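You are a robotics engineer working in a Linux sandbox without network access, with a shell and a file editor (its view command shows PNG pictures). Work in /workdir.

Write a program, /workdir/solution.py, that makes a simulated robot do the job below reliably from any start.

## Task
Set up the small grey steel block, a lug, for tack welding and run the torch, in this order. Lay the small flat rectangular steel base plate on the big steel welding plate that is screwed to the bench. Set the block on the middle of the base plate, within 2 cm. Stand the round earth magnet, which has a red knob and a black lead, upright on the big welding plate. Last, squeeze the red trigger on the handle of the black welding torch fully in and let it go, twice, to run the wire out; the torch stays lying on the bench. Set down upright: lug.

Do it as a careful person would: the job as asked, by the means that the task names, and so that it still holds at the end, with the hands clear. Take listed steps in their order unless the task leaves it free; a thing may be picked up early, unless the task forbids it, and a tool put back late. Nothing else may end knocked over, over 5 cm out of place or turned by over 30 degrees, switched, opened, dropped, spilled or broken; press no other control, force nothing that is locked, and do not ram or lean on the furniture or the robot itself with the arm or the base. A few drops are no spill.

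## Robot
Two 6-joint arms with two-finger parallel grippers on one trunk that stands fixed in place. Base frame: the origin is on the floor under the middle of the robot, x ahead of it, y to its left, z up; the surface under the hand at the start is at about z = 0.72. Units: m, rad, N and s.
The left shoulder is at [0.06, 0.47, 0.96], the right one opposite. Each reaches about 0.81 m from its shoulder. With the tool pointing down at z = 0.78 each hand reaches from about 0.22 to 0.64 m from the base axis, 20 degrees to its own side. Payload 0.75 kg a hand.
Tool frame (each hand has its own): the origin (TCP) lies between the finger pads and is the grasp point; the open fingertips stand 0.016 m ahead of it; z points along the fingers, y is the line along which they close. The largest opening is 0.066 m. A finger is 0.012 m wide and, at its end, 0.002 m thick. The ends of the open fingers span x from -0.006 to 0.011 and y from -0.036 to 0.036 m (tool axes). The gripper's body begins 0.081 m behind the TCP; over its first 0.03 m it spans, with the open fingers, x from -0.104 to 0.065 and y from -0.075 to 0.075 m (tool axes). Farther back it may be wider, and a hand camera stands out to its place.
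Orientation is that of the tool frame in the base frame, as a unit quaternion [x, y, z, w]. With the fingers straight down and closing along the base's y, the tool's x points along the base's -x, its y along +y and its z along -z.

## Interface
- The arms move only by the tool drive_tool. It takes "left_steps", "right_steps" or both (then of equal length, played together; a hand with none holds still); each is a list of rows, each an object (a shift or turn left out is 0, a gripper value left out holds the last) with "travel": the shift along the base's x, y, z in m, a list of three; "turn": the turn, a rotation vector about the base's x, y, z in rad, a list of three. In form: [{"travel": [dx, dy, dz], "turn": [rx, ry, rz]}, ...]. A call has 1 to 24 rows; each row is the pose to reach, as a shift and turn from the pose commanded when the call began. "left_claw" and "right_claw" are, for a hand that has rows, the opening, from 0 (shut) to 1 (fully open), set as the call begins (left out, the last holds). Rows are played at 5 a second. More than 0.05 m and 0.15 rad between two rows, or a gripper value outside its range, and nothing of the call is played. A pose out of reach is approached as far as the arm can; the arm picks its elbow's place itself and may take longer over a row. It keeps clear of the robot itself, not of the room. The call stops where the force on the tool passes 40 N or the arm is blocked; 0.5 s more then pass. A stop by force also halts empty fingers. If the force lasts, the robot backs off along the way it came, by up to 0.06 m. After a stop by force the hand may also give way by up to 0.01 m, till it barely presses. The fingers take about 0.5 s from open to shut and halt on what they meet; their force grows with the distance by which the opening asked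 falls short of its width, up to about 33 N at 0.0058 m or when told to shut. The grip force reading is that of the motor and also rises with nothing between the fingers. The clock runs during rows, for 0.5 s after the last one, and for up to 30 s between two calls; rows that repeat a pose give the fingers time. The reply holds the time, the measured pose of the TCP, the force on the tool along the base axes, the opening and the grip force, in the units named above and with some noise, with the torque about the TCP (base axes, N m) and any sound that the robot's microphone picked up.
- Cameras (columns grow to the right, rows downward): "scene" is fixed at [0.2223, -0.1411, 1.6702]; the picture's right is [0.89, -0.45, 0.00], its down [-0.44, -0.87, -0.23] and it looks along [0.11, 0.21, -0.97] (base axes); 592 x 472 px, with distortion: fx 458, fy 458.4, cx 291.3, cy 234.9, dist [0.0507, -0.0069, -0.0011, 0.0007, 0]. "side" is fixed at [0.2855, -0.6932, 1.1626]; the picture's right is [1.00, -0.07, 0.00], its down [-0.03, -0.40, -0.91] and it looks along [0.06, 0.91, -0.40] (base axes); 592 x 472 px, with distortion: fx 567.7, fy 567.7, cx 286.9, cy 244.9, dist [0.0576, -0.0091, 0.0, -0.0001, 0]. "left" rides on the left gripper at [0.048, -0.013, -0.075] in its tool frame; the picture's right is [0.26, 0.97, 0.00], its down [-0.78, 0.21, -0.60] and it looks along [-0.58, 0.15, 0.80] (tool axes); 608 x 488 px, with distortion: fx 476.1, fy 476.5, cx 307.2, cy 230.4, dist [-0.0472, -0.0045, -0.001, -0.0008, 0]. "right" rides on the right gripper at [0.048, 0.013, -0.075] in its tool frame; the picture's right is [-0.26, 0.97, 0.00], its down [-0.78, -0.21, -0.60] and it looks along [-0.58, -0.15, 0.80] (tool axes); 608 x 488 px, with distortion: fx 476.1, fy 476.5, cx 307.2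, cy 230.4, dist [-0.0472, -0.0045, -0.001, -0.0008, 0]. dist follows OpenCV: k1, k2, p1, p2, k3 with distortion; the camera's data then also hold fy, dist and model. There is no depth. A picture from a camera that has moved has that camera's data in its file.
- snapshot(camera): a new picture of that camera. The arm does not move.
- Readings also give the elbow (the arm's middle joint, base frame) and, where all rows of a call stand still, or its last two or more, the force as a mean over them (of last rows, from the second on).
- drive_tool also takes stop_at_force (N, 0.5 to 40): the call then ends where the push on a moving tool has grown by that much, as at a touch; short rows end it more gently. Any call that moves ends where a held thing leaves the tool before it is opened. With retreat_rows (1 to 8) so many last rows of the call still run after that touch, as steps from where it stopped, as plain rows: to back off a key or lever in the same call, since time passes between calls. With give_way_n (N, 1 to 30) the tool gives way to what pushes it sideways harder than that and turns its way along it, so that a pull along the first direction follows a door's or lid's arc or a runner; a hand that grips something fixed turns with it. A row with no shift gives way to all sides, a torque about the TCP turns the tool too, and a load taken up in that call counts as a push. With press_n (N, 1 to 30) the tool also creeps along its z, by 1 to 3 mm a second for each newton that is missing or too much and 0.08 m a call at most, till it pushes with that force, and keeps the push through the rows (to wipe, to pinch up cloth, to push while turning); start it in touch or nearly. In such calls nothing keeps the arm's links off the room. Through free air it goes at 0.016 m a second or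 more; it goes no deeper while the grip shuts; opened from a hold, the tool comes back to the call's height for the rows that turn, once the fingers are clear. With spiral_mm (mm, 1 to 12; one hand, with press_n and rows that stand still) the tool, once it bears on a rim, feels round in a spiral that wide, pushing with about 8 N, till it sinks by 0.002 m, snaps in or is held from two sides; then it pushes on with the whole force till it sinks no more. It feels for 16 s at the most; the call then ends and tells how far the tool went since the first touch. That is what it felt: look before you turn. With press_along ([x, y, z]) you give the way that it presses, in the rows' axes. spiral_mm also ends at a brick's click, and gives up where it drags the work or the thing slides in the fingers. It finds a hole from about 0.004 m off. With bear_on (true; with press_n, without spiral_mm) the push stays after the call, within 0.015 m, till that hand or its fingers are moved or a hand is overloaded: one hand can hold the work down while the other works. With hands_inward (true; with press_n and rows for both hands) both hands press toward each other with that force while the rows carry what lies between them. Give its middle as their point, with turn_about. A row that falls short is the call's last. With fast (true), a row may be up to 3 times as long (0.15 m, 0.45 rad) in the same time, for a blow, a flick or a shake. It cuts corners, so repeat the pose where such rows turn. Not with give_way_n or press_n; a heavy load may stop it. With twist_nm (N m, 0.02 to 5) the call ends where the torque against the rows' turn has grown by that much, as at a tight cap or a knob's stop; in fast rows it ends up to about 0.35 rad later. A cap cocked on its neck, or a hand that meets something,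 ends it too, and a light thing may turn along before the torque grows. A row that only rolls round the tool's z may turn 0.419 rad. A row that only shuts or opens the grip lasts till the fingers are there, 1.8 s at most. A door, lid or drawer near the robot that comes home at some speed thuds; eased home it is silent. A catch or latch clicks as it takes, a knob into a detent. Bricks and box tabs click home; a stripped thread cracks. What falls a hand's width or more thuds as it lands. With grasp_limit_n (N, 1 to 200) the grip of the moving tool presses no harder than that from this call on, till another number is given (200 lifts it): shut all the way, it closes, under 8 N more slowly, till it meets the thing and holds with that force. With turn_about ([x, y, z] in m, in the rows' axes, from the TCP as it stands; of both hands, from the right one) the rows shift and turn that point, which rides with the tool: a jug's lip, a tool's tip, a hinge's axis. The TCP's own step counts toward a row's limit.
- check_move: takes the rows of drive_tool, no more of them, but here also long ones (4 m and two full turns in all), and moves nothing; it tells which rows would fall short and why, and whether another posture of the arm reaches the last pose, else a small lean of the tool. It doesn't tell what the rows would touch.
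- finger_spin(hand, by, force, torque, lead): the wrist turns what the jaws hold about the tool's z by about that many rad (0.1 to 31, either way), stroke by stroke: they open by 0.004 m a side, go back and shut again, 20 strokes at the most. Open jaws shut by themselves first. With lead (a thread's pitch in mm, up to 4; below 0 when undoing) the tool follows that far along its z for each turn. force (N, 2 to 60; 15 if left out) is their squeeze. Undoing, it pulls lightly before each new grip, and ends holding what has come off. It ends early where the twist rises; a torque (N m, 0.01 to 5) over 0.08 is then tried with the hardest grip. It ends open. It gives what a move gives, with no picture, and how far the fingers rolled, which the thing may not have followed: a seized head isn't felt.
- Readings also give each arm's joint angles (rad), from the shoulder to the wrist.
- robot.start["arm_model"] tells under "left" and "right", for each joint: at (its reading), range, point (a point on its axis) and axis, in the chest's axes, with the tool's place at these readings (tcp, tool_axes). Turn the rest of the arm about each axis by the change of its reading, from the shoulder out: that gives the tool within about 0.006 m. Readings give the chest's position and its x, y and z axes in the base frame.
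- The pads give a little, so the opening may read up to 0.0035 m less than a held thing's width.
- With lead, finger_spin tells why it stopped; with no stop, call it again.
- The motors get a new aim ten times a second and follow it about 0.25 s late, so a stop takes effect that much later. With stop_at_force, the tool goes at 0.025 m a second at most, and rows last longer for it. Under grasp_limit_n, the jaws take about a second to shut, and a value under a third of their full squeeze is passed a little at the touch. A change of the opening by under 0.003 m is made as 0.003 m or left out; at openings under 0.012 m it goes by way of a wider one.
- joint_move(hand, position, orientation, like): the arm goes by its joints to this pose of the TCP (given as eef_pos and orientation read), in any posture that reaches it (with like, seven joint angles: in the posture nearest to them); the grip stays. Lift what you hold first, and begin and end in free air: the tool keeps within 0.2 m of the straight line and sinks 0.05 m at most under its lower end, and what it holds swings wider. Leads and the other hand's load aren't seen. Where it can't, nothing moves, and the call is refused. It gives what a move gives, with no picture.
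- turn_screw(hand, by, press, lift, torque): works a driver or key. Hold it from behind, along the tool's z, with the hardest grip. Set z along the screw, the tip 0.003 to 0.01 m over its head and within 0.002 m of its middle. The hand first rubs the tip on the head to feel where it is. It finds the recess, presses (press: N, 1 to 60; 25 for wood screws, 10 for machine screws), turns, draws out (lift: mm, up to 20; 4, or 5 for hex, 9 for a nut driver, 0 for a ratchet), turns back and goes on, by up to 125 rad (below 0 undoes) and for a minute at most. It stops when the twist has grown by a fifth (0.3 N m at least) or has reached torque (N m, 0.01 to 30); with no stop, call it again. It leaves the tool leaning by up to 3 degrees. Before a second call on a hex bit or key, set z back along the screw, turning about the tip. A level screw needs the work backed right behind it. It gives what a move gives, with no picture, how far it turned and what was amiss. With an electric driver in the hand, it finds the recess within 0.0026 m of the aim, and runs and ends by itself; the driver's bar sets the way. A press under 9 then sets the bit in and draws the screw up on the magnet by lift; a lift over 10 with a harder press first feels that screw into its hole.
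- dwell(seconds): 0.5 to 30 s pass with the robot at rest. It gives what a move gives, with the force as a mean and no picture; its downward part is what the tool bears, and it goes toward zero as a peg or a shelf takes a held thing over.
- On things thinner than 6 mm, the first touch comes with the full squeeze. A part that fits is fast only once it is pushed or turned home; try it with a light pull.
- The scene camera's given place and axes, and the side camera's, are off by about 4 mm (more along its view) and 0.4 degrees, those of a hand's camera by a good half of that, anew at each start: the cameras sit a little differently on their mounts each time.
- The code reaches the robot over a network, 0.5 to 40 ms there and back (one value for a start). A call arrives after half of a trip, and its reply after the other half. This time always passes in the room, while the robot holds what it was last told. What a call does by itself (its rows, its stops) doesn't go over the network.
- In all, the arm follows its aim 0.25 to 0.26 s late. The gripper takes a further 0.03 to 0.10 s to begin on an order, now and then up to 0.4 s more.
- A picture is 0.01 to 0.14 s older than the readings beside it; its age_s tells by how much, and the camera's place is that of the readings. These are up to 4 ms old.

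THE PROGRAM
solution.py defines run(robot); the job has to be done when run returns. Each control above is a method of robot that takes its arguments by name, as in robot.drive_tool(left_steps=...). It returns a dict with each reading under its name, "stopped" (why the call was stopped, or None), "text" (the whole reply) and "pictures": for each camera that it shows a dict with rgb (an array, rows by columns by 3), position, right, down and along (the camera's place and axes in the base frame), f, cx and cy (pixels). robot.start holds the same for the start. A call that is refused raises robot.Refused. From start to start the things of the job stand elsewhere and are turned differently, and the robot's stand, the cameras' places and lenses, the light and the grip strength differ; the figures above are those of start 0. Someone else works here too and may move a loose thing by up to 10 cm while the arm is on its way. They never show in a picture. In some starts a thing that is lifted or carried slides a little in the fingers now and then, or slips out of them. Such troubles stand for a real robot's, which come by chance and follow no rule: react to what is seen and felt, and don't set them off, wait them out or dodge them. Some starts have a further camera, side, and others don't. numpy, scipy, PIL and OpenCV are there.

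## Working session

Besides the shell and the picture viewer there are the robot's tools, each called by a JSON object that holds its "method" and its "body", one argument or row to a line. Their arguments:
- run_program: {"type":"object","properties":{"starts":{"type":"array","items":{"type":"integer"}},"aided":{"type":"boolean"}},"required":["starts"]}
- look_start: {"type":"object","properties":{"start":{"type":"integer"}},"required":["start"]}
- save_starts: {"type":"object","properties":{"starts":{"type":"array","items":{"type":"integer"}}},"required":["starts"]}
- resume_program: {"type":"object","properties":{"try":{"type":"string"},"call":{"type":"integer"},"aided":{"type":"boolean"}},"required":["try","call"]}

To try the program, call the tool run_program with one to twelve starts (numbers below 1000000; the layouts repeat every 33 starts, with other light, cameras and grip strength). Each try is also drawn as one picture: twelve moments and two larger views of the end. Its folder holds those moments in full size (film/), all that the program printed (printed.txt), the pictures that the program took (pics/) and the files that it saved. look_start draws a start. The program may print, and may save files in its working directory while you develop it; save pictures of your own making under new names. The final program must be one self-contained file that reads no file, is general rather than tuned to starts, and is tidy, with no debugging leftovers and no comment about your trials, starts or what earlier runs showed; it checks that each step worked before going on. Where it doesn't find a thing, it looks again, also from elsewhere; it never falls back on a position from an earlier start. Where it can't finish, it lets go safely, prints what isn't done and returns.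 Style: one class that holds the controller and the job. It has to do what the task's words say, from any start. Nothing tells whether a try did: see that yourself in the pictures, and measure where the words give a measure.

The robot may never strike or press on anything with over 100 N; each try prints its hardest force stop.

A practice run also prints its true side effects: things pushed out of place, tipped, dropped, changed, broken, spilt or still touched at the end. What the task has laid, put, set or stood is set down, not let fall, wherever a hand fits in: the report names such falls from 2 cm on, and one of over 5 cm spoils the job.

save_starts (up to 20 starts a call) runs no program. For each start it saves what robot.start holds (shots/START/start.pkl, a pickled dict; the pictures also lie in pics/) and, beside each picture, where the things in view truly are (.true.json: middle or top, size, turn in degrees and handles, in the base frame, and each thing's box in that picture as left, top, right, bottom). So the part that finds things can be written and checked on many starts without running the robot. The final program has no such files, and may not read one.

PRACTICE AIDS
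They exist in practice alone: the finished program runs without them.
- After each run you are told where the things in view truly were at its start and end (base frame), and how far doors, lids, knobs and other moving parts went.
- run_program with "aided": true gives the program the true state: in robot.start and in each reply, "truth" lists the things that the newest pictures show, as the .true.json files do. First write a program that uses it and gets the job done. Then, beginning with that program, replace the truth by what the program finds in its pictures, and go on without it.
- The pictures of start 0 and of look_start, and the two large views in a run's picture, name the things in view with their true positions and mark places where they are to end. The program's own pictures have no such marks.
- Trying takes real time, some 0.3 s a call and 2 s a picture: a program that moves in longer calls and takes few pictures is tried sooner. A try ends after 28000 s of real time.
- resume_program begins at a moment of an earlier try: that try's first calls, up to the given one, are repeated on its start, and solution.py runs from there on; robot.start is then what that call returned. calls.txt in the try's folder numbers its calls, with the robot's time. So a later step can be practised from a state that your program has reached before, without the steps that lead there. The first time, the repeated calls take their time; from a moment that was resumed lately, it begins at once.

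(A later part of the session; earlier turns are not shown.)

View /workdir/view/a.png

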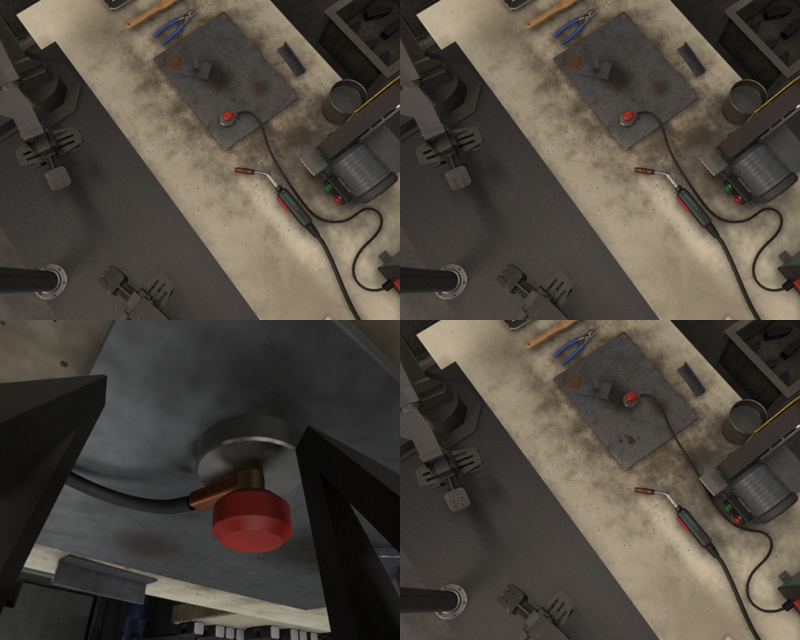

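```bash
cd /workdir/dev; md5sum ../solution.py; wc -l p1.py p1b.py p2.py p3.py; diff old9/p1.py p1.py; diff old9/p3.py p3.py; cat t58.py
```

```text
ddf2ac2f5abcf5aa21fe0415c42f148e  ../solution.py
  381 p1.py
   84 p1b.py
  332 p2.py
  763 p3.py
 1560 total
105a106,112
> def mimics_corner(plate, thing):
>     """Whether what seems to be the base plate may be no more than the welding plate's corner."""
>     return (thing.size == BASE_PLATE and on_steel(thing)
>             and abs(wrap(thing.yaw - plate.yaw, np.pi / 2)) < 0.3
>             and np.all(np.abs(to_local(plate, thing.foot)[:2]) > (0.13, 0.08)))
> 
> 
32a33
>         self.laid = np.zeros(3)   # where the base plate was last set down
324a326,335
>     def credit(self, kind, thing, from_afar):
>         """What the job's course so far adds to the score of a place where a thing seems to be."""
>         doubts = sum(np.linalg.norm(pose[:2] - thing.foot[:2]) < 0.02 for _, pose in self.failures)
>         credit = -0.1 * (thing.size != kind) - 0.05 * min(doubts, 2) * from_afar
>         if self.lies_aslant(thing):   # only a fall leaves it so
>             credit -= 0.15 if self.failures and kind not in self.done else 1
>         if kind == BASE_PLATE:
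>             credit += 0.15 * np.exp(-np.sum((thing.foot - self.laid) ** 2) / 0.025 ** 2)
>         return credit
> 
334,344c345,350
<         doubted = [pose[:2] for _, pose in self.failures if spot is None]
<         may_have_fallen = self.failures and kind not in self.done
<         found = []
<         for size, level in itertools.product(sizes, levels):
<             for score, thing in find_things(view, size, level, centre, radius):
<                 if (fits_level(self.plate, thing) and thing.foot[0] > PLATFORM[0][1]
<                         and (may_have_fallen or not self.lies_aslant(thing))
<                         and distance_to(known, thing.foot + 0.02 * UP) > 0.005):
<                     doubts = sum(np.linalg.norm(xy - thing.foot[:2]) < 0.02 for xy in doubted)
<                     score -= 0.1 * (size != kind) + 0.15 * self.lies_aslant(thing)
<                     found.append((score - 0.05 * min(doubts, 2), thing))
---
>         found = [(score + self.credit(kind, thing, spot is None), thing)
>                  for size, level in itertools.product(sizes, levels)
>                  for score, thing in find_things(view, size, level, centre, radius)
>                  if fits_level(self.plate, thing) and not mimics_corner(self.plate, thing)
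>                  and thing.foot[0] > PLATFORM[0][1]
>                  and distance_to(known, thing.foot + 0.02 * UP) > 0.005]
501a508,509
>         if kind == BASE_PLATE:
>             self.laid = goal.foot
import glob,json,sys
from PIL import Image
from multiprocessing import Pool
exec(''.join(open('/workdir/dev/'+f).read() for f in ('p1.py','p1b.py','p2.py','p3.py')))
cv2.setNumThreads(1)
LAST={}
_lik=likeliest
def likeliest(found,least):
    LAST['found']=found; return _lik(found,least)
def load(f):
    j=json.load(open(f[:-4]+'.json')); j['rgb']=np.array(Image.open(f).convert('RGB')); return make_view(j)
def one(run):
    J=Job.__new__(Job); J.failures=[]; J.laid=np.zeros(3); J.done=set(); J.plate=None; out=run.split('/')[-1][-3:]
    for f in sorted(glob.glob(run+'/pics/*scene.png'))[1:]:
        v=load(f); hide(v,corners(*PLATFORM),2); J.plate=J.plate or find_welding_plate(v); J.things={}
        for k in (TORCH_HANDLE,MAGNET):
            t=J.identify(k,v)
            if t: J.things[k]=t
        J.identify(BASE_PLATE,v); F=sorted(LAST['found'],key=lambda p:-p[0]); B=[p for p in F if np.linalg.norm(p[1].foot-F[0][1].foot)>.03]
        I=lambda p:f'{p[0]:.2f}@{p[1].foot[0]*100:.0f},{p[1].foot[1]*100:.0f}'
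        if len(sys.argv)==2 or F[0][0]-B[0][0]<.15: out+=f' | {f.split("/")[-1][:3]} {I(F[0])} {I(B[0])}'
    return out
with Pool(2) as p: print('\n'.join(p.map(one,[r for a in sys.argv[1:] for r in sorted(glob.glob('/workdir/runs/'+a))])))
```

```bash
cd /workdir/dev; cat p1.py p1b.py
```

```text
"""Set up a lug for tack welding and run the torch, with a two-armed robot.

The scene camera gives the rough places of things; the hand cameras guide every grasp.
A hand's pose is written (x, y, z, yaw, lean): yaw turns the hand about the vertical, and
lean tips the fingers forward about the line along which they close.
"""
import contextlib
import itertools
from types import SimpleNamespace

import cv2
import numpy as np
from scipy.spatial.transform import Rotation

BENCH_Z = 0.72
UP = np.array([0.0, 0.0, 1.0])

# Sizes of the things (length, width, height).
WELDING_PLATE = (0.40, 0.30, 0.012)
BASE_PLATE = (0.10, 0.06, 0.008)
LUG = (0.04, 0.02, 0.03)
LUG_FALLEN = ((0.04, 0.03, 0.02), (0.03, 0.02, 0.04))   # on its side, and on its end
LUGS = (LUG, *LUG_FALLEN)
MAGNET = (0.05, 0.05, 0.046)
TORCH_HANDLE = (0.055, 0.042, 0.03)   # the part of the handle that bears the trigger
PLATE_Z = BENCH_Z + WELDING_PLATE[2]

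# The gripper, in the tool frame.
OPENING = 0.066
FINGER_OUTLINE = np.array([[0.0165, 0.0481, -0.020], [0.0091, 0.0331, 0.016],
                           [-0.0013, 0.0330, 0.016], [-0.0133, 0.0361, -0.020]])
FINGER_ROOT = np.array([[0.027, 0.063, -0.05], [0.027, 0.037, -0.05], [-0.024, 0.037, -0.05]])


# ---------------------------------------------------------------- geometry

def about(axis, angle):
    """Rotation matrices about the x (0), y (1) or z (2) axis; angle may be an array."""
    angle = np.asarray(angle, float)
    i, j = (axis + 1) % 3, (axis + 2) % 3
    out = np.zeros(angle.shape + (3, 3))
    out[..., axis, axis] = 1
    out[..., i, i] = out[..., j, j] = np.cos(angle)
    out[..., j, i] = np.sin(angle)
    out[..., i, j] = -np.sin(angle)
    return out


def rotation(vector):
    return Rotation.from_rotvec(vector).as_matrix()


def wrap(angle, period=2 * np.pi):
    return (angle + period / 2) % period - period / 2


def thing_at(xy, z, yaw, size):
    """A thing whose foot has its middle at (xy, z) and whose length points along yaw."""
    return SimpleNamespace(foot=np.array([xy[0], xy[1], z], float), yaw=float(yaw), size=size)


def to_base(thing, points):
    return np.asarray(points, float) @ about(2, thing.yaw).T + thing.foot


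def to_local(thing, points):
    return (np.asarray(points, float) - thing.foot) @ about(2, thing.yaw)


def corners(xs, ys, zs):
    return np.array([[x, y, z] for x in xs for y in ys for z in zs], float)


def nearest_first(points, near):
    return points[np.linalg.norm(points - near, axis=1).argsort()]


def top_face(size):
    return corners((-size[0] / 2, size[0] / 2), (-size[1] / 2, size[1] / 2), (size[2],))


def circles(*rings):
    """Points on level circles, each given as (radius, height)."""
    angle = np.linspace(0, 2 * np.pi, 36, endpoint=False)
    return np.vstack([np.c_[r * np.cos(angle), r * np.sin(angle), np.full(36, z)]
                      for r, z in rings])


def lies_over(support, foot, inset=0.0):
    return np.all(np.abs(to_local(support, foot)[:2]) < np.array(support.size[:2]) / 2 - inset)


def on_steel(thing):
    return thing.foot[2] > BENCH_Z + 0.006


def fits_level(plate, thing):
    """Whether a thing's height fits its place; the base plate may also lie aslant on the rim."""
    if not on_steel(thing):
        return not lies_over(plate, thing.foot)
    spread = np.linspace(-0.47, 0.47, 5) if thing.size == BASE_PLATE else (0,)
    underside = to_base(thing, corners(spread, spread, (0,)) * thing.size)
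    return any(lies_over(plate, point) for point in underside)


def mimics_corner(plate, thing):
    """Whether what seems to be the base plate may be no more than the welding plate's corner."""
    return (thing.size == BASE_PLATE and on_steel(thing)
            and abs(wrap(thing.yaw - plate.yaw, np.pi / 2)) < 0.3
            and np.all(np.abs(to_local(plate, thing.foot)[:2]) > (0.13, 0.08)))


def shows_by_lines(thing):
    """A lug that stands on steel has that steel's tint, and shows only by its edges."""
    return on_steel(thing) and thing.size in LUGS


def coloured_parts(thing):
    """The convex, evenly coloured parts by which a thing is seen: (colour, points)."""
    size = thing.size
    if size == MAGNET:
        return [("red", circles((0.016, 0.032), (0.016, 0.042), (0.012, 0.046)))]
    if size == TORCH_HANDLE:
        return [("red", corners((-0.026, 0.026), (-0.0207, -0.0143), (0.012, 0.020))),
                ("teal", corners((-0.022, 0.028), (0.0, 0.010), (0.030,)))]
    top = top_face(size)
    if shows_by_lines(thing):
        return [("lines", top), ("lines", np.vstack([top, top * [1, 1, 0]]))]
    return [("any" if on_steel(thing) else "steel", top)]


# ---------------------------------------------------------------- pictures

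def make_view(picture):
    """A picture with its camera; `usable` marks the pixels that nothing known hides."""
    axes = np.array([picture["right"], picture["down"], picture["along"]], float).T
    rgb = np.asarray(picture["rgb"], np.float32)
    usable = np.zeros(rgb.shape[:2], np.uint8)
    usable[3:-3, 3:-3] = 1
    matrix = np.array([[picture["f"], 0, picture["cx"]],
                       [0, picture.get("fy", picture["f"]), picture["cy"]], [0, 0, 1]], float)
    return SimpleNamespace(rgb=rgb, usable=usable, matrix=matrix,
                           dist=np.array(picture.get("dist", [0] * 5), float),
                           pos=np.array(picture["position"], float),
                           rot=Rotation.from_matrix(axes).as_matrix())


def project(view, points):
    """Pixels of points; those behind the camera land far outside the picture."""
    local = (np.asarray(points, float) - view.pos) @ view.rot
    depth = np.maximum(local[..., 2], 0.002)
    x, y = local[..., 0] / depth, local[..., 1] / depth
    k1, k2, p1, p2, k3 = view.dist
    r2 = x * x + y * y
    near = np.minimum(r2, 1.5)
    gain = 1 + near * (k1 + near * (k2 + near * k3))
    inside = r2 < 1.5
    xd = x * gain + inside * (2 * p1 * x * y + p2 * (r2 + 2 * x * x))
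    yd = y * gain + inside * (p1 * (r2 + 2 * y * y) + 2 * p2 * x * y)
    pixels = np.stack([xd, yd], -1) * np.diag(view.matrix)[:2] + view.matrix[:2, 2]
    return np.where(local[..., 2:] > 0.002, pixels, pixels + 1e4 * (np.abs(pixels) < 1e3))


def rays(view, pixels):
    """The directions in which these pixels look."""
    flat = cv2.undistortPoints(np.asarray(pixels, float).reshape(-1, 1, 2), view.matrix, view.dist)
    return np.c_[flat.reshape(-1, 2), np.ones(len(flat))] @ view.rot.T


def on_level(view, pixels, z):
    """The points at height z that these pixels show."""
    ways = rays(view, pixels)
    return view.pos + ways * ((z - view.pos[2]) / np.minimum(ways[:, 2:], -1e-3))


def sample(image, pixels):
    pixels = np.asarray(pixels, np.float32)
    return cv2.remap(image, pixels[..., 0], pixels[..., 1], cv2.INTER_LINEAR,
                     borderMode=cv2.BORDER_CONSTANT)


def hide(view, points, margin):
    """Mark the convex hull of these points as hidden, and `margin` pixels round it."""
    ahead = (points - view.pos) @ view.rot[:, 2] > 0.004
    if ahead.sum() >= 3:
        pixels = np.clip(project(view, points[ahead]), -8000, 8000)
        hull = cv2.convexHull(pixels.round().astype(np.int32))
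        cv2.fillConvexPoly(view.usable, hull, 0)
        cv2.polylines(view.usable, [hull], True, 0, 2 * margin + 1)


def tint(view, colour):
    """How strongly each pixel has this colour, whatever the brightness of the light.

    Steel is more violet than the bench, and the small parts more so than the welding plate.
    """
    r, g, b = np.log(cv2.GaussianBlur(view.rgb, (0, 0), 1.0) + 6).transpose(2, 0, 1)
    if colour == "steel":
        return b + 0.5 * r - 1.5 * g
    if colour == "red":
        return r - g - np.maximum(g - b, 0) * 1.3
    return np.minimum(g, b) - r


def edge_image(view, colour):
    """An image that is higher on a part of this colour than round it, with unbiased edges."""
    r, g, b = cv2.GaussianBlur(view.rgb, (0, 0), 1.0).transpose(2, 0, 1)
    if colour == "steel":
        ratio = (b + 6) / ((r + g) / 2 + 6)
        bench = np.percentile(ratio[(g > np.median(g)) & (r < 1.25 * g)], 30)
        return b - bench * (r + g) / 2
    if colour == "red":
        return r - 1.6 * g + 0.5 * b
    if colour == "teal":
        return (g + b) / 2 - r
    if colour == "lines":
        return 100 * np.log((r + g + b) / 3 + 20)
    return -(r + g + b) / 3


def outline(view, points, closed=True):
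    """Points along the outline of a convex part (or an open line), and their outward normals."""
    pixels = project(view, points)
    if closed:
        order = cv2.convexHull(pixels.astype(np.float32), returnPoints=False).ravel()
        pairs = zip(order, np.roll(order, -1))
    else:
        pairs = zip(range(len(points) - 1), range(1, len(points)))
    along, normals = [], []
    for i, j in pairs:
        side = pixels[j] - pixels[i]
        length = np.linalg.norm(side) + 1e-9
        normal = np.array([side[1], -side[0]]) / length
        normal *= np.sign(normal @ (pixels[i] - pixels.mean(0)))
        count = int(np.clip(length / 3, 1, 60))
        end = min(0.5, 4 / length)
        along += [points[i] + (points[j] - points[i]) * t for t in np.linspace(end, 1 - end, count)]
        normals += [normal] * count
    return np.array(along), np.array(normals)


def moved_view(view, pivot, change):
    """The view with its camera shifted by change[:3] and turned about pivot by change[3:]."""
    turn = rotation(change[3:])
    return SimpleNamespace(**{**vars(view), "rot": turn @ view.rot,
                              "pos": pivot + change[:3] + turn @ (view.pos - pivot)})


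def find_edges(view, image, pixels, normals, reach, either_way):
    """For each outline pixel: the distance along its normal to the best edge, and its strength."""
    steps = np.arange(-reach - 1, reach + 1.01, 0.5)
    line = pixels[:, None] + steps[:, None] * normals[:, None]
    tangent = normals[:, None, ::-1] * [1, -1]
    profile = sum(sample(image, line + k * tangent) for k in (-2, 0, 2)) / 3
    free = sample(view.usable, line) > 0
    fall = (profile[:, :-4] - profile[:, 4:]) * (free[:, :-4] & free[:, 4:])
    fall, steps = np.abs(fall) if either_way else fall, steps[2:-2]
    best = (fall * (1 - 0.3 * (steps / reach) ** 2))[:, 1:-1].argmax(1) + 1
    before, peak, after = (fall[np.arange(len(best)), best + k] for k in (-1, 0, 1))
    fine = np.clip(0.5 * (before - after) / np.minimum(before - 2 * peak + after, -1e-6), -1, 1)
    return steps[best] + 0.5 * fine, peak, free[:, len(steps) // 2 + 2]


def fit_camera(view, parts, pivot, spread, reaches, closed=True):
    """Move the camera until the outlines of parts (colour, points) lie on edges of the picture.

    `spread` is the expected size of each of the six changes, `reaches` the search distances
    in pixels. Returns the change, and the share of the unhidden outline that lies on an edge.
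    """
    images = {colour: edge_image(view, colour) for colour, _ in parts}
    change, share = np.zeros(6), 0.0
    for reach in reaches:
        now = moved_view(view, pivot, change)
        found = []
        for colour, shape in parts:
            points, normals = outline(now, shape, closed)
            pixels = project(now, points)
            offset, strength, seen = find_edges(view, images[colour], pixels, normals, reach,
                                                colour in ("any", "lines"))
            if seen.sum() >= 4:
                weight = np.clip(strength / max(np.percentile(strength[seen], 60), 1.0), 0, 1) ** 2
                clear = np.minimum(strength / 10, 1) if colour == "lines" else np.ones(len(seen))
                goal = pixels + offset[:, None] * normals
                found.append(np.c_[points, normals, goal, weight, clear][seen])
        if not found:
            return change, 0.0
        points, normals, goal, rest = np.split(np.vstack(found), [3, 5, 7], axis=1)
        weight, clear = rest.T

        def misses(guess):
            return ((project(moved_view(view, pivot, guess), points) - goal) * normals).sum(1)

        for width in np.array([0.6, 0.4, 0.25, 0.25]) * reach:
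            miss = misses(change)
            slope = np.stack([misses(change + step) - miss for step in np.eye(6) * 1e-5], 1) / 1e-5
            trust = weight / (1 + (miss / width) ** 2) ** 2 * min(1, 30 / len(miss)) / width
            normal = slope.T * trust @ slope + np.diag(1 / spread ** 2)
            change = change - np.linalg.solve(normal, slope.T * trust @ miss + change / spread ** 2)
        share = np.mean((np.abs(misses(change)) < 1.5) & (weight > 0.08)) * clear.mean()
    return change, share


def sharpness(view):
    """How sharp a line runs through each pixel, up to 1; soft shadows do not count."""
    light = np.log(cv2.GaussianBlur(view.rgb.mean(2), (0, 0), 1.0) + 20)
    slope = np.hypot(*np.gradient(light - cv2.GaussianBlur(light, (0, 0), 3.0)))
    return np.minimum(slope / 0.012, 1)


def find_rectangles(view, like, radius, step, turns):
    """Places round a steel box, at its level, where its top may be, as (score, thing).

    The score, up to 1, tells how well the steel's tint falls across all four sides,
    or, for a lug on steel, how well sharp lines run along them.
    """
    size, centre = like.size, to_base(like, [0, 0, like.size[2]])
    if shows_by_lines(like):
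        image, band, taps = sharpness(view) / 0.35, 3, ((-3, -0.5), (0, 1), (3, -0.5))
    else:
        image = tint(view, "steel") / (0.035 if on_steel(like) else 0.1)
        band = max(3, round(min(0.28 * size[1], 0.014) / step)) | 1
        taps = ((-(band + 1) / 2, 1), ((band + 1) / 2, -1))
    half = int((radius + 0.7 * size[0]) / step)
    axis = np.arange(-half, half + 1) * step
    grid = np.stack([*np.meshgrid(axis, axis), np.zeros((len(axis),) * 2)], -1)
    pixels = project(view, grid + centre)
    free = sample(np.float32(view.usable & (view.rgb.mean(2) > 16)), pixels)
    flat = np.dstack([sample(image, pixels) * free, free])
    long, short = size[0] / 2 / step, size[1] / 2 / step
    found = []
    for yaw in turns:
        warp = cv2.getRotationMatrix2D((half, half), np.degrees(yaw), 1)
        turned = cv2.warpAffine(flat, warp, flat.shape[:2])
        sides = []
        for dim, (away, length) in enumerate([(short, long), (long, short)]):
            box = (int(1.7 * length) | 1, band)
            strip = cv2.blur(turned, box[::-1] if dim else box, borderType=cv2.BORDER_CONSTANT)
            mean = np.where(strip[..., 1] > 0.3, strip[..., 0] / (strip[..., 1] + 1e-6), np.nan)
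            sides += [sum(weight * np.roll(mean, sign * round(away + offset), dim)
                          for offset, weight in taps) for sign in (-1, 1)]
        sides = np.clip(sides, -1, 0.9 + 0.1 * np.tanh(sides))
        seen = np.isfinite(sides).sum(0)
        score = (np.nan_to_num(sides).sum(0) / (0.5 * seen + 2)
                 + np.nan_to_num(sides, nan=1).min(0) * seen / 4) / 2
        score[(seen < 3) | (np.hypot(grid[..., 0], grid[..., 1]) > radius)] = 0
        peaks = (score == cv2.dilate(score, np.ones((9, 9)))) & (score > 0.25)
        for row, column in np.argwhere(peaks):
            xy = centre + about(2, yaw) @ grid[row, column]
            found.append((float(score[row, column]), thing_at(xy, like.foot[2], yaw, size)))
    return found


def red_outlines(view):
    """The pixels round each red patch."""
    mask = ((tint(view, "red") > 0.5) & (view.usable > 0)).astype(np.uint8)
    contours = cv2.findContours(mask, cv2.RETR_EXTERNAL, cv2.CHAIN_APPROX_NONE)[0]
    return [contour[:, 0] for contour in contours if len(contour) >= 8]


def red_patches(view, z):
    """The red patches, taken as lying at height z, as things of their apparent size."""
    patches = []
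    for pixels in red_outlines(view):
        centre, (a, b), angle = cv2.minAreaRect(np.float32(on_level(view, pixels, z)[:, :2] * 1000))
        patches.append(thing_at(np.array(centre) / 1000, z, np.radians(angle + 90 * (a < b)),
                                (max(a, b) / 1000, min(a, b) / 1000, 0)))
    return patches


def fit_thing(view, thing, pivot, spread, reaches):
    """Refine a thing's place. What tilt and height it seems to have is the camera's error.

    Returns the thing, that error (a turn about pivot and a rise), and the outline's share.
    """
    parts = [(colour, to_base(thing, points)) for colour, points in coloured_parts(thing)]
    change, share = fit_camera(view, parts, pivot, np.array(spread), reaches)
    turn = rotation(change[3:])
    swing = np.arctan2(turn[1, 0] - turn[0, 1], turn[0, 0] + turn[1, 1])
    xy = pivot + about(2, -swing) @ (thing.foot - pivot - change[:3] * [1, 1, 0])
    fitted = thing_at(xy, thing.foot[2], thing.yaw - swing, thing.size)
    return fitted, about(2, -swing) @ turn, change[2], share


def likeliest(found, least):
    """Of pairs (score, thing), the thing with the best score; None if that is too low."""
    score, thing = max(found, key=lambda pair: pair[0], default=(0, None))
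    return thing if score > least else None


def find_welding_plate(view):
    """The welding plate, with its y pointing away from the robot; None if it is not seen."""
    like = thing_at((0.55, 0), BENCH_Z, 0, WELDING_PLATE)
    turns = np.radians(np.arange(0, 180, 3))
    plate = likeliest(find_rectangles(view, like, 0.6, 0.006, turns), 0.5)
    if plate is not None:
        spread = (0.02, 0.02, 0.005, 0.003, 0.003, 0.1)
        plate = fit_thing(view, plate, plate.foot, spread, (6, 4, 2.5))[0]
        plate.yaw += np.pi * (to_local(plate, np.zeros(3))[1] > 0)
    return plate


def find_things(view, size, level, centre, radius):
    """Where things of this size seem to stand at this level, as (score up to 1, thing)."""
    if size == MAGNET:
        return [(1.15 - np.linalg.norm(np.subtract(patch.size[:2], (0.035, 0.032))) / 0.04,
                 thing_at(patch.foot, level, 0, size))
                for patch in red_patches(view, level + 0.038)]
    if size != TORCH_HANDLE:
        step, turn = (0.003, 7.5) if size == BASE_PLATE else (0.002, 15)
        return find_rectangles(view, thing_at(centre, level, 0, size), radius, step,
                               np.radians(np.arange(0, 180, turn)))
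    found, teal = [], tint(view, "teal")
    for patch, flip in itertools.product(red_patches(view, level + 0.018), (0, np.pi)):
        torch = thing_at(patch.foot, level, patch.yaw + flip, size)
        torch.foot = to_base(torch, [0, 0.018, 0])
        label = to_base(torch, corners((-0.012, 0, 0.012), (0.001, 0.005, 0.009), (0.03,)))
        labelled = min(sample(teal, project(view, label[None])).mean() / 0.12, 1)
        misfit = np.linalg.norm(np.subtract(patch.size[:2], (0.05, 0.008))) / 0.06
        found.append((0.2 + labelled - misfit, torch))
    return found


def search_near(view, thing, radius):
    """The likely places of a thing within a radius of where it was; a lug may have toppled."""
    size = thing.size
    if size in (MAGNET, TORCH_HANDLE):
        middle = to_base(thing, [0, 0, 0.038] if size == MAGNET else [0, -0.016, 0.02])
        found = []
        for pixels in red_outlines(view):
            ray = rays(view, cv2.minAreaRect(pixels)[0])[0]
            foot = thing.foot + view.pos + ray * (ray @ (middle - view.pos)) / (ray @ ray) - middle
            if np.linalg.norm(foot - thing.foot) < radius:
                found.append((cv2.contourArea(pixels), thing_at(foot, foot[2], thing.yaw, size)))
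        return [likeliest(found, 0)]
    sizes, swing = ((BASE_PLATE,), 16) if size == BASE_PLATE else (LUGS, 88)
    turns = thing.yaw + np.radians(np.arange(-swing, swing + 1, 4))
    found = [pair for other in sizes for pair in find_rectangles(
        view, thing_at(thing.foot, thing.foot[2], 0, other), radius, 0.001, turns)]
    if shows_by_lines(thing):
        return [box for _, box in sorted(found, key=lambda pair: -pair[0])[:10]]
    return [likeliest([(score - 0.15 * (box.size != size), box) for score, box in found],
                      0.42 if on_steel(thing) else 0.25)]


def closer_look(view, thing, pivot, radius):
    """The thing as a hand's camera shows it, with the camera's tilt and rise; None if absent."""
    by_lines = shows_by_lines(thing)
    radius = max(radius, 0.012 * by_lines, 0.025 * (thing.size == MAGNET))
    spread = (0.01, 0.01, 0.006, 0.03, 0.03, 0.001 if thing.size == MAGNET else 0.1)
    fits = []
    for guess in filter(None, search_near(view, thing, radius) if radius else [thing]):
        seen, turn, rise, share = fit_thing(view, guess, pivot, spread,
                                            (10, 5, 3) if by_lines else (24, 12, 6, 3))
        rise -= seen.foot[2] - thing.foot[2]
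        seen.foot[2] = thing.foot[2]
        fits.append((share - 0.05 * (seen.size != thing.size), (seen, turn, rise)))
    return likeliest(fits, 0.47)


def mottling(view, lug):
    """The faint pattern of rust on the lug's upper face, whatever the shadows, as a unit vector."""
    grid = corners(np.linspace(-0.4, 0.4, 64), np.linspace(-0.32, 0.32, 26), (1,)) * lug.size
    light = np.log(sample(view.rgb, project(view, to_base(lug, grid).reshape(64, 26, 3))) + 6)
    pattern = cv2.GaussianBlur(light[..., 2] - light[..., 0], (0, 0), 3.0).ravel()
    return (pattern - pattern.mean()) / (pattern.std() * np.sqrt(len(pattern)) + 1e-9)
```

```bash
cd /workdir/dev; sed -n 1,400p p3.py
```

```text
# ---------------------------------------------------------------- the job

GRIP_WIDTHS = {BASE_PLATE: (0.0555, 0.0615), MAGNET: (0.027, 0.041)}
NAMES = {TORCH_HANDLE: "torch", MAGNET: "earth magnet", BASE_PLATE: "base plate", LUG: "lug"}
STEPS = {BASE_PLATE: "laying the base plate on the welding plate",
         LUG: "setting the lug on the middle of the base plate",
         MAGNET: "standing the earth magnet on the welding plate",
         TORCH_HANDLE: "squeezing the torch's trigger twice"}
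ROUNDS = 20   # of looking and acting, before the job is given up


class Setback(Exception):
    """A move or a grasp went wrong; the job lets go, looks again and tries anew."""


class Job:
    """Drives the arms, watches the bench and works through the steps."""

    def __init__(self, robot):
        self.robot, self.reading = robot, robot.start
        self.arms = {}
        for hand in HANDS:
            place, axes = self.read_pose(hand)
            view = make_view(robot.start["pictures"][hand])
            mount = (axes.T @ (view.pos - place), axes.T @ view.rot)
            self.arms[hand] = SimpleNamespace(
                joints=joint_angles(hand, place, axes), side=np.zeros(6), lead=np.zeros(6),
                stickiness=0.044, tilt=np.eye(3), rise=0.0, drift=np.zeros(5), given_mount=mount,
                mount=mount, mount_share=0.6, parked=False, at_work=False, carrying=None)
        self.plate = self.torch_home = None
        self.laid = np.zeros(3)   # where the base plate was last set down
        self.things, self.last_seen = {}, {}
        self.lug_tops, self.lug_up = [], UP   # how the lug's top looks, and where it points
        self.done = set()
        self.squeezes, self.slides = 0, {MAGNET: 0, TORCH_HANDLE: 0}
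        self.attempt = None   # the hand at work and the pose that it is making for
        self.failures = []    # the attempts that ended in a setback

    # ---- moving

    def read_pose(self, hand):
        return (np.array(self.reading[f"{hand}_eef_pos"]),
                Rotation.from_quat(self.reading[f"{hand}_orientation"]).as_matrix())

    def true_pose(self, hand):
        """The reading, less the errors of height and tilt that the hand's camera has shown."""
        place, axes = self.read_pose(hand)
        return place + self.arms[hand].rise * UP, self.arms[hand].tilt @ axes

    def pose(self, hand):
        return pose_of(*self.true_pose(hand))

    def aim(self, hand):
        """The pose that the hand strives for: its own in free air, a deeper one in touch."""
        arm = self.arms[hand]
        place, axes = tool_pose(hand, arm.joints)
        return pose_of(place + arm.rise * UP, arm.tilt @ axes)

    def width(self, hand):
        return self.reading[f"{hand}_width"]

    def play(self, hand, rows, **options):
        """One call of drive_tool; the last row is repeated so that the arm comes to rest."""
        steps = [{"travel": list(map(float, travel)), "turn": list(map(float, turn))}
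                 for travel, turn in rows + rows[-1:]]
        try:
            self.reading = self.robot.drive_tool(**{f"{hand}_steps": steps}, **options)
            trouble = self.reading["stopped"]
        except self.robot.Refused as refusal:
            trouble = f"was refused a move: {refusal}"
        if trouble:
            arm = self.arms[hand]
            arm.joints = joint_angles(hand, *self.read_pose(hand))
            arm.side, arm.lead, arm.at_work = np.zeros(6), np.zeros(6), True
            raise Setback(f"the {hand} hand {trouble}")

    def orders_for(self, hand, path, bend):
        """The joint angles to order along a path, offset for sag and friction.

        A joint that rests is eased first, so that it offsets the friction of the one that moves.
        """
        arm = self.arms[hand]

        def order():
            sag, lag = soft_joints(arm.joints, arm.stickiness)
            return arm.joints - sag + arm.lead * lag

        orders = [order()]
        for target in joint_angles(hand, path[:, :3] - arm.rise * UP, arm.tilt.T @ tool_axes(path)):
            for q, alone in in_turns(arm.joints, target, bend):
                change = q - arm.joints
                arm.side = np.clip(arm.side + change / 0.002, -1, 1)
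                lead = arm.side.copy()
                if alone:
                    resting = LIFT + ELBOW - alone
                    arm.lead[resting] = lead[resting] = 0.7 * arm.side[alone]
                    orders.append(order())
                arm.joints, arm.lead = q, lead
                travel, turn = np.linalg.norm(step_between(hand, orders[-1], order()), axis=1)
                count = 1 + int(max(travel / 0.045, turn / 0.14,
                                    abs(change[ELBOW]) / (0.03 * max(q[ELBOW], 0.6) ** 2)))
                orders += list(np.linspace(orders[-1], order(), count + 1)[1:])
                orders += [order()] * bool(alone)
        return orders

    def drive(self, hand, stops, touching=False, sliding=False, stride=0.03):
        """Go through these stops, and learn the shoulder's friction from short, free moves.

        In free air the next move starts from the reading, so that errors do not add up;
        in touch it starts from the aim, so that the push stays. A slide keeps its height.
        """
        arm = self.arms[hand]
        arm.parked = False
        first, first_side = arm.joints, arm.side
        path = path_through(hand, [self.aim(hand), *stops], stride)
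        orders = self.orders_for(hand, path, None if sliding else min(3 * stride, 0.05))
        for begin in range(0, len(orders) - 1, 23):
            self.play(hand, [step_between(hand, orders[begin], order)
                             for order in orders[begin + 1:begin + 24]])
        if not (touching or sliding):
            last, arm.joints = arm.joints, joint_angles(hand, *self.read_pose(hand))
            if arm.carrying is None and np.abs(last - first).max() < 0.2:
                lag = ((last - arm.joints) * (arm.side - first_side))[LIFT]
                arm.stickiness = np.clip(arm.stickiness + 0.25 * lag, 0.025, 0.06)

    def move(self, hand, goal, within=np.inf, stride=0.02):
        """Go straight to a pose in free air, and correct until it is met within a distance."""
        places = []
        for _ in range(3):
            self.drive(hand, [goal], stride=stride)
            places.append(self.pose(hand)[:3])
            miss = np.linalg.norm(places[-1] - goal[:3])
            if miss < within:
                return
        if miss > max(0.006, np.linalg.norm(places[-1] - places[-2])):
            raise Setback(f"something is in the way of the {hand} hand")

    def travel(self, hand, goal):
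        """Take the empty hand to a pose, over whatever is in the way; the other one is parked."""
        for other in HANDS:
            if other != hand:
                self.park(other)
        self.arms[hand].drift = np.zeros(5)
        self.drive(hand, best_route(hand, self.aim(hand), goal, self.obstacles()))

    def park(self, hand):
        """Fold an arm over the platform, where it hides nothing of the bench."""
        arm = self.arms[hand]
        if not arm.parked:
            arm.tilt, arm.rise = np.eye(3), 0.0
            self.drive(hand, best_route(hand, self.aim(hand), PARKED[hand], self.obstacles()))
            arm.parked = True

    def set_fingers(self, hand, opening):
        """Open (1) or shut (0) the fingers, and give them time; returns their width."""
        self.play(hand, [(np.zeros(3), np.zeros(3))] * 3, **{f"{hand}_claw": opening})
        return self.width(hand)

    def touch_down(self, hand, goal):
        """Lower the hand to a pose, and on until something bears it or a magnet snaps on."""
        try:
            self.drive(hand, [raised(goal, 0.008)], touching=True, stride=0.008)
            for _ in range(14):
                before = self.pose(hand)[2]
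                self.drive(hand, [raised(self.aim(hand), -0.005)], touching=True)
                height = self.pose(hand)[2]
                push = before - self.aim(hand)[2]
                if before - height < 0.002 and push > (0.005 if height < goal[2] + 0.01 else 0.025):
                    return
        except Setback:
            if self.pose(hand)[2] < goal[2] + 0.02:
                return
            raise
        raise Setback("nothing was there to bear the hand")

    def let_go(self, hand):
        """Ease off the push, open the fingers and draw them back."""
        arm = self.arms[hand]
        holding, arm.carrying = arm.carrying is not None, None
        if holding:
            self.drive(hand, [raised(self.aim(hand), 0.002)], touching=True)
        self.set_fingers(hand, 1.0)
        here = self.pose(hand)
        self.move(hand, here + 0.06 * way_up(hand, here - arm.drift, self.fixtures()), stride=0.012)
        arm.at_work = False

    def put_down(self, hand):
        """Set a held thing down on the free bench below it, or at the nearer end of its way."""
        ends = self.arms[hand].carrying
        for count in range(3):
            here = self.pose(hand)
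            goal = raised(here, ends[0][2] - here[2])
            room = distance_to(self.obstacles() + [extent(self.plate)], np.r_[here[:2], BENCH_Z])
            try:
                if count < 2 and room < 0.06:
                    goal = min(ends, key=lambda end: np.linalg.norm(end[:2] - here[:2]))
                    if np.linalg.norm(goal[:2] - here[:2]) > 0.02:
                        self.drive(hand, [raised(goal, max(here[2] - goal[2], 0.035))])
                self.touch_down(hand, goal)
                return
            except Setback as setback:
                print(f"Setback: {setback}.")

    def withdraw(self):
        """Set down whatever a hand still holds, take the hands off the work and park them."""
        for hand, arm in self.arms.items():
            if arm.carrying is not None and self.width(hand) > 0.01:
                self.put_down(hand)
            if arm.at_work:
                self.let_go(hand)
        for hand in HANDS:
            self.park(hand)

    def fixtures(self):
        return [(thing_at((0, 0), 0, 0, None), PLATFORM)] + [
            (self.plate, box) for box in FIXTURES if self.plate is not None]

    def obstacles(self, without=None):
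        boxes = self.fixtures()
        for kind, thing in self.things.items():
            shape = TORCH if kind == TORCH_HANDLE else [extent(thing)[1]]
            boxes += [(thing, box) for box in shape if kind != without]
        return boxes

    def room(self, kind, gap):
        """What a grasp of this thing has to keep clear of; the big plate's rim counts mildly."""
        rim = thing_at(self.plate.foot, BENCH_Z - 0.006, self.plate.yaw, WELDING_PLATE)
        return SimpleNamespace(obstacles=self.obstacles(kind) + [extent(rim)], gap=gap,
                               failures=self.failures)

    # ---- looking

    def look(self, camera):
        """A new view; a hand's camera is placed by where it sees its own fingertips."""
        view = make_view(self.robot.snapshot(camera=camera)["pictures"][camera])
        if camera not in HANDS:
            return view
        arm, shut = self.arms[camera], (OPENING - self.width(camera)) / 2
        if shut < 0.0005:
            view.pos, view.rot = arm.given_mount
            fingers = [("dark", FINGER_OUTLINE * [1, side, 1]) for side in (-1, 1)]
            change, share = fit_camera(view, fingers, view.pos, np.repeat([0.003, 0.004], 3),
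                                       (32, 16, 8, 4, 2.5), closed=False)
            if share > arm.mount_share:
                fitted = moved_view(view, view.pos, change)
                arm.mount, arm.mount_share = (fitted.pos, fitted.rot), share
        view.pos, view.rot = arm.mount
        for side in (-1, 1):
            hide(view, (np.vstack([FINGER_OUTLINE, FINGER_ROOT]) - [0, shut, 0]) * [1, side, 1], 5)
        place, axes = self.true_pose(camera)
        view.pos, view.rot = place + axes @ view.pos, axes @ view.rot
        return view

    def sight(self, hand, thing, radius):
        """Find a thing again with the hand's camera, and learn how far off the hand's reading is.

        Returns the thing in that hand's own reckoning, or None.
        """
        arm, view, pivot = self.arms[hand], self.look(hand), self.true_pose(hand)[0]
        seen = closer_look(view, thing, pivot, radius)
        if seen is None:
            return None
        thing, turn, rise = seen
        arm.tilt, arm.rise = turn @ arm.tilt, arm.rise + rise
        if thing.size == LUG:
            error = np.r_[rise * UP, Rotation.from_matrix(turn).as_rotvec()]
            self.note_top(mottling(moved_view(view, pivot, error), thing))
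        return thing

    def note_top(self, pattern):
        """Learn the lug's top from the first looks, to tell it from its underside after a fall."""
        if len(self.lug_tops) < 2:
            self.lug_tops.append(pattern)
        likeness = max(top @ way for top in self.lug_tops for way in (pattern, pattern[::-1]))
        in_doubt = self.failures or self.lug_up[2] < 0.9
        self.lug_up = -UP if in_doubt and likeness < 0.4 else UP

    def expect(self, hand, thing, radius):
        """The same, for a thing that has to be there, and as it was.

        The arm's drift keeps count of how far its reckoning lies from that of the plan.
        """
        seen = self.sight(hand, thing, radius)
        if seen is None or seen.size != thing.size or abs(wrap(seen.yaw - thing.yaw)) > 0.5:
            raise Setback("the hand does not see the thing as it was")
        self.arms[hand].drift[:3] += seen.foot - thing.foot
        return seen

    def visits(self, spot, distance, count):
        """Hold a hand's camera over a spot, each time from another side; yields that hand."""
        poses = np.stack(np.broadcast_arrays(*spot, YAWS[:, None], LEANS), -1)
        poses = backed(poses, distance, 0.4 * distance)
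        costs = np.array([awkwardness(hand, poses, self.obstacles()) + 3 * (LEANS + 0.2) ** 2
                          + np.abs(joint_angles(hand, poses[..., :3], tool_axes(poses))
                                   - arm.joints).sum(-1) / 20 for hand, arm in self.arms.items()])
        costs += 0.4 * np.sin(YAWS * len(self.failures))[:, None]   # new sides after a setback
        for _ in range(count if np.isfinite(costs.min()) else 0):
            hand, yaw, lean = np.unravel_index(costs.argmin(), costs.shape)
            costs += 2 * np.maximum(np.cos(YAWS - YAWS[yaw]), 0)[:, None]
            self.travel(HANDS[hand], poses[yaw, lean])
            yield HANDS[hand]

    def inspect(self, thing):
        """A thing as a hand sees it from close by, or None if it is not there.

        A lug by the base plate is measured from that plate, which cancels the hand's own error.
        """
        base, found = self.things.get(BASE_PLATE), None
        beside = shows_by_lines(thing) and np.linalg.norm(thing.foot - base.foot) < 0.11
        for hand in self.visits(thing.foot, 0.115, 2):
            mark = self.sight(hand, base, 0.04) if beside else None
            error = mark.foot - base.foot if mark else np.zeros(3)
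            guess = thing_at(thing.foot + error, thing.foot[2], thing.yaw, thing.size)
            seen = self.sight(hand, guess, 0.07)
            if seen and (not shows_by_lines(seen) or lies_over(self.plate, seen.foot, 0.008)):
                found = seen
                found.foot -= error
                if mark or not beside:
                    break
        if found and beside:
            found.foot[2] = PLATE_Z + lies_over(base, found.foot) * BASE_PLATE[2]
        return found

    def credit(self, kind, thing, from_afar):
        """What the job's course so far adds to the score of a place where a thing seems to be."""
        doubts = sum(np.linalg.norm(pose[:2] - thing.foot[:2]) < 0.02 for _, pose in self.failures)
        credit = -0.1 * (thing.size != kind) - 0.05 * min(doubts, 2) * from_afar
        if self.lies_aslant(thing):   # only a fall leaves it so
            credit -= 0.15 if self.failures and kind not in self.done else 1
        if kind == BASE_PLATE:
            credit += 0.15 * np.exp(-np.sum((thing.foot - self.laid) ** 2) / 0.025 ** 2)
        return credit

    def identify(self, kind, view, spot=None):
        """A thing's likeliest place in a fixed camera's view, or in a hand's view of a spot."""
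        known = self.obstacles()
        if kind in (BASE_PLATE, LUG):
            for frame, box in known:
                hide(view, to_base(frame, corners(*box)), 2 if spot is None else 25)
        centre, radius = ((0.42, 0), 0.55) if spot is None else (spot, 0.25)
        levels = (BENCH_Z,) if kind == LUG else (BENCH_Z, PLATE_Z)
        sizes = LUGS if kind == LUG and self.failures else (kind,)
        found = [(score + self.credit(kind, thing, spot is None), thing)
                 for size, level in itertools.product(sizes, levels)
                 for score, thing in find_things(view, size, level, centre, radius)
                 if fits_level(self.plate, thing) and not mimics_corner(self.plate, thing)
                 and thing.foot[0] > PLATFORM[0][1]
                 and distance_to(known, thing.foot + 0.02 * UP) > 0.005]
        return likeliest(found, 0.58 if kind == BASE_PLATE else 0.5)

    def fixed_view(self, camera):
        view = self.look(camera)
        hide(view, corners(*PLATFORM), 2)
        return view

    def further_views(self, near):
        """The side camera's view, then the hands' from over the bench, each with its spot."""
        if "side" in self.robot.start["pictures"]:
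            yield self.fixed_view("side"), None
        for spot in nearest_first(LOOKOUTS, near):
            for hand in self.visits(spot, 0.28, 1):
                yield self.look(hand), spot

    def guesses(self, kind):
        """Places at which to look for a thing that the scene camera does not show."""
        last = self.last_seen.get(kind)
        near = last.foot if last else MIDDLE
        elsewhere = (self.identify(kind, view, spot) for view, spot in self.further_views(near))
        on_plate = []
        if kind == LUG:
            spots = np.vstack([self.things[BASE_PLATE].foot, to_base(self.plate, PLATE_SPOTS)])
            on_plate = [thing_at(spot, PLATE_Z, 0, LUG) for spot in nearest_first(spots, near)
                        if lies_over(self.plate, spot)]
        return itertools.chain(*(([last], on_plate, elsewhere) if last else (elsewhere, on_plate)))

    def locate(self, kind, scene):
        """Find a thing. The scene camera's word will do, save for a lug that has been handled."""
        thing, last = self.identify(kind, scene), self.last_seen.get(kind)
        if thing and not (kind == LUG and (self.failures or last and on_steel(last))):
            return thing
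        for guess in filter(None, itertools.chain([thing], self.guesses(kind))):
            thing = self.inspect(guess)
            if thing:
                return thing
        raise Setback(f"the {NAMES[kind]} is nowhere to be seen")

    def survey(self):
        """Find the welding plate, once, and all things anew."""
        scene = self.fixed_view("scene")
        if self.plate is None:
            views = itertools.chain([(scene, None)], self.further_views(MIDDLE))
            self.plate = next(filter(None, (find_welding_plate(view) for view, _ in views)), None)
        if self.plate is None:
            raise Setback("the welding plate is nowhere to be seen")
        self.last_seen.update(self.things)
        self.things = {}
        for kind in NAMES:
            self.things[kind] = self.locate(kind, scene)
```

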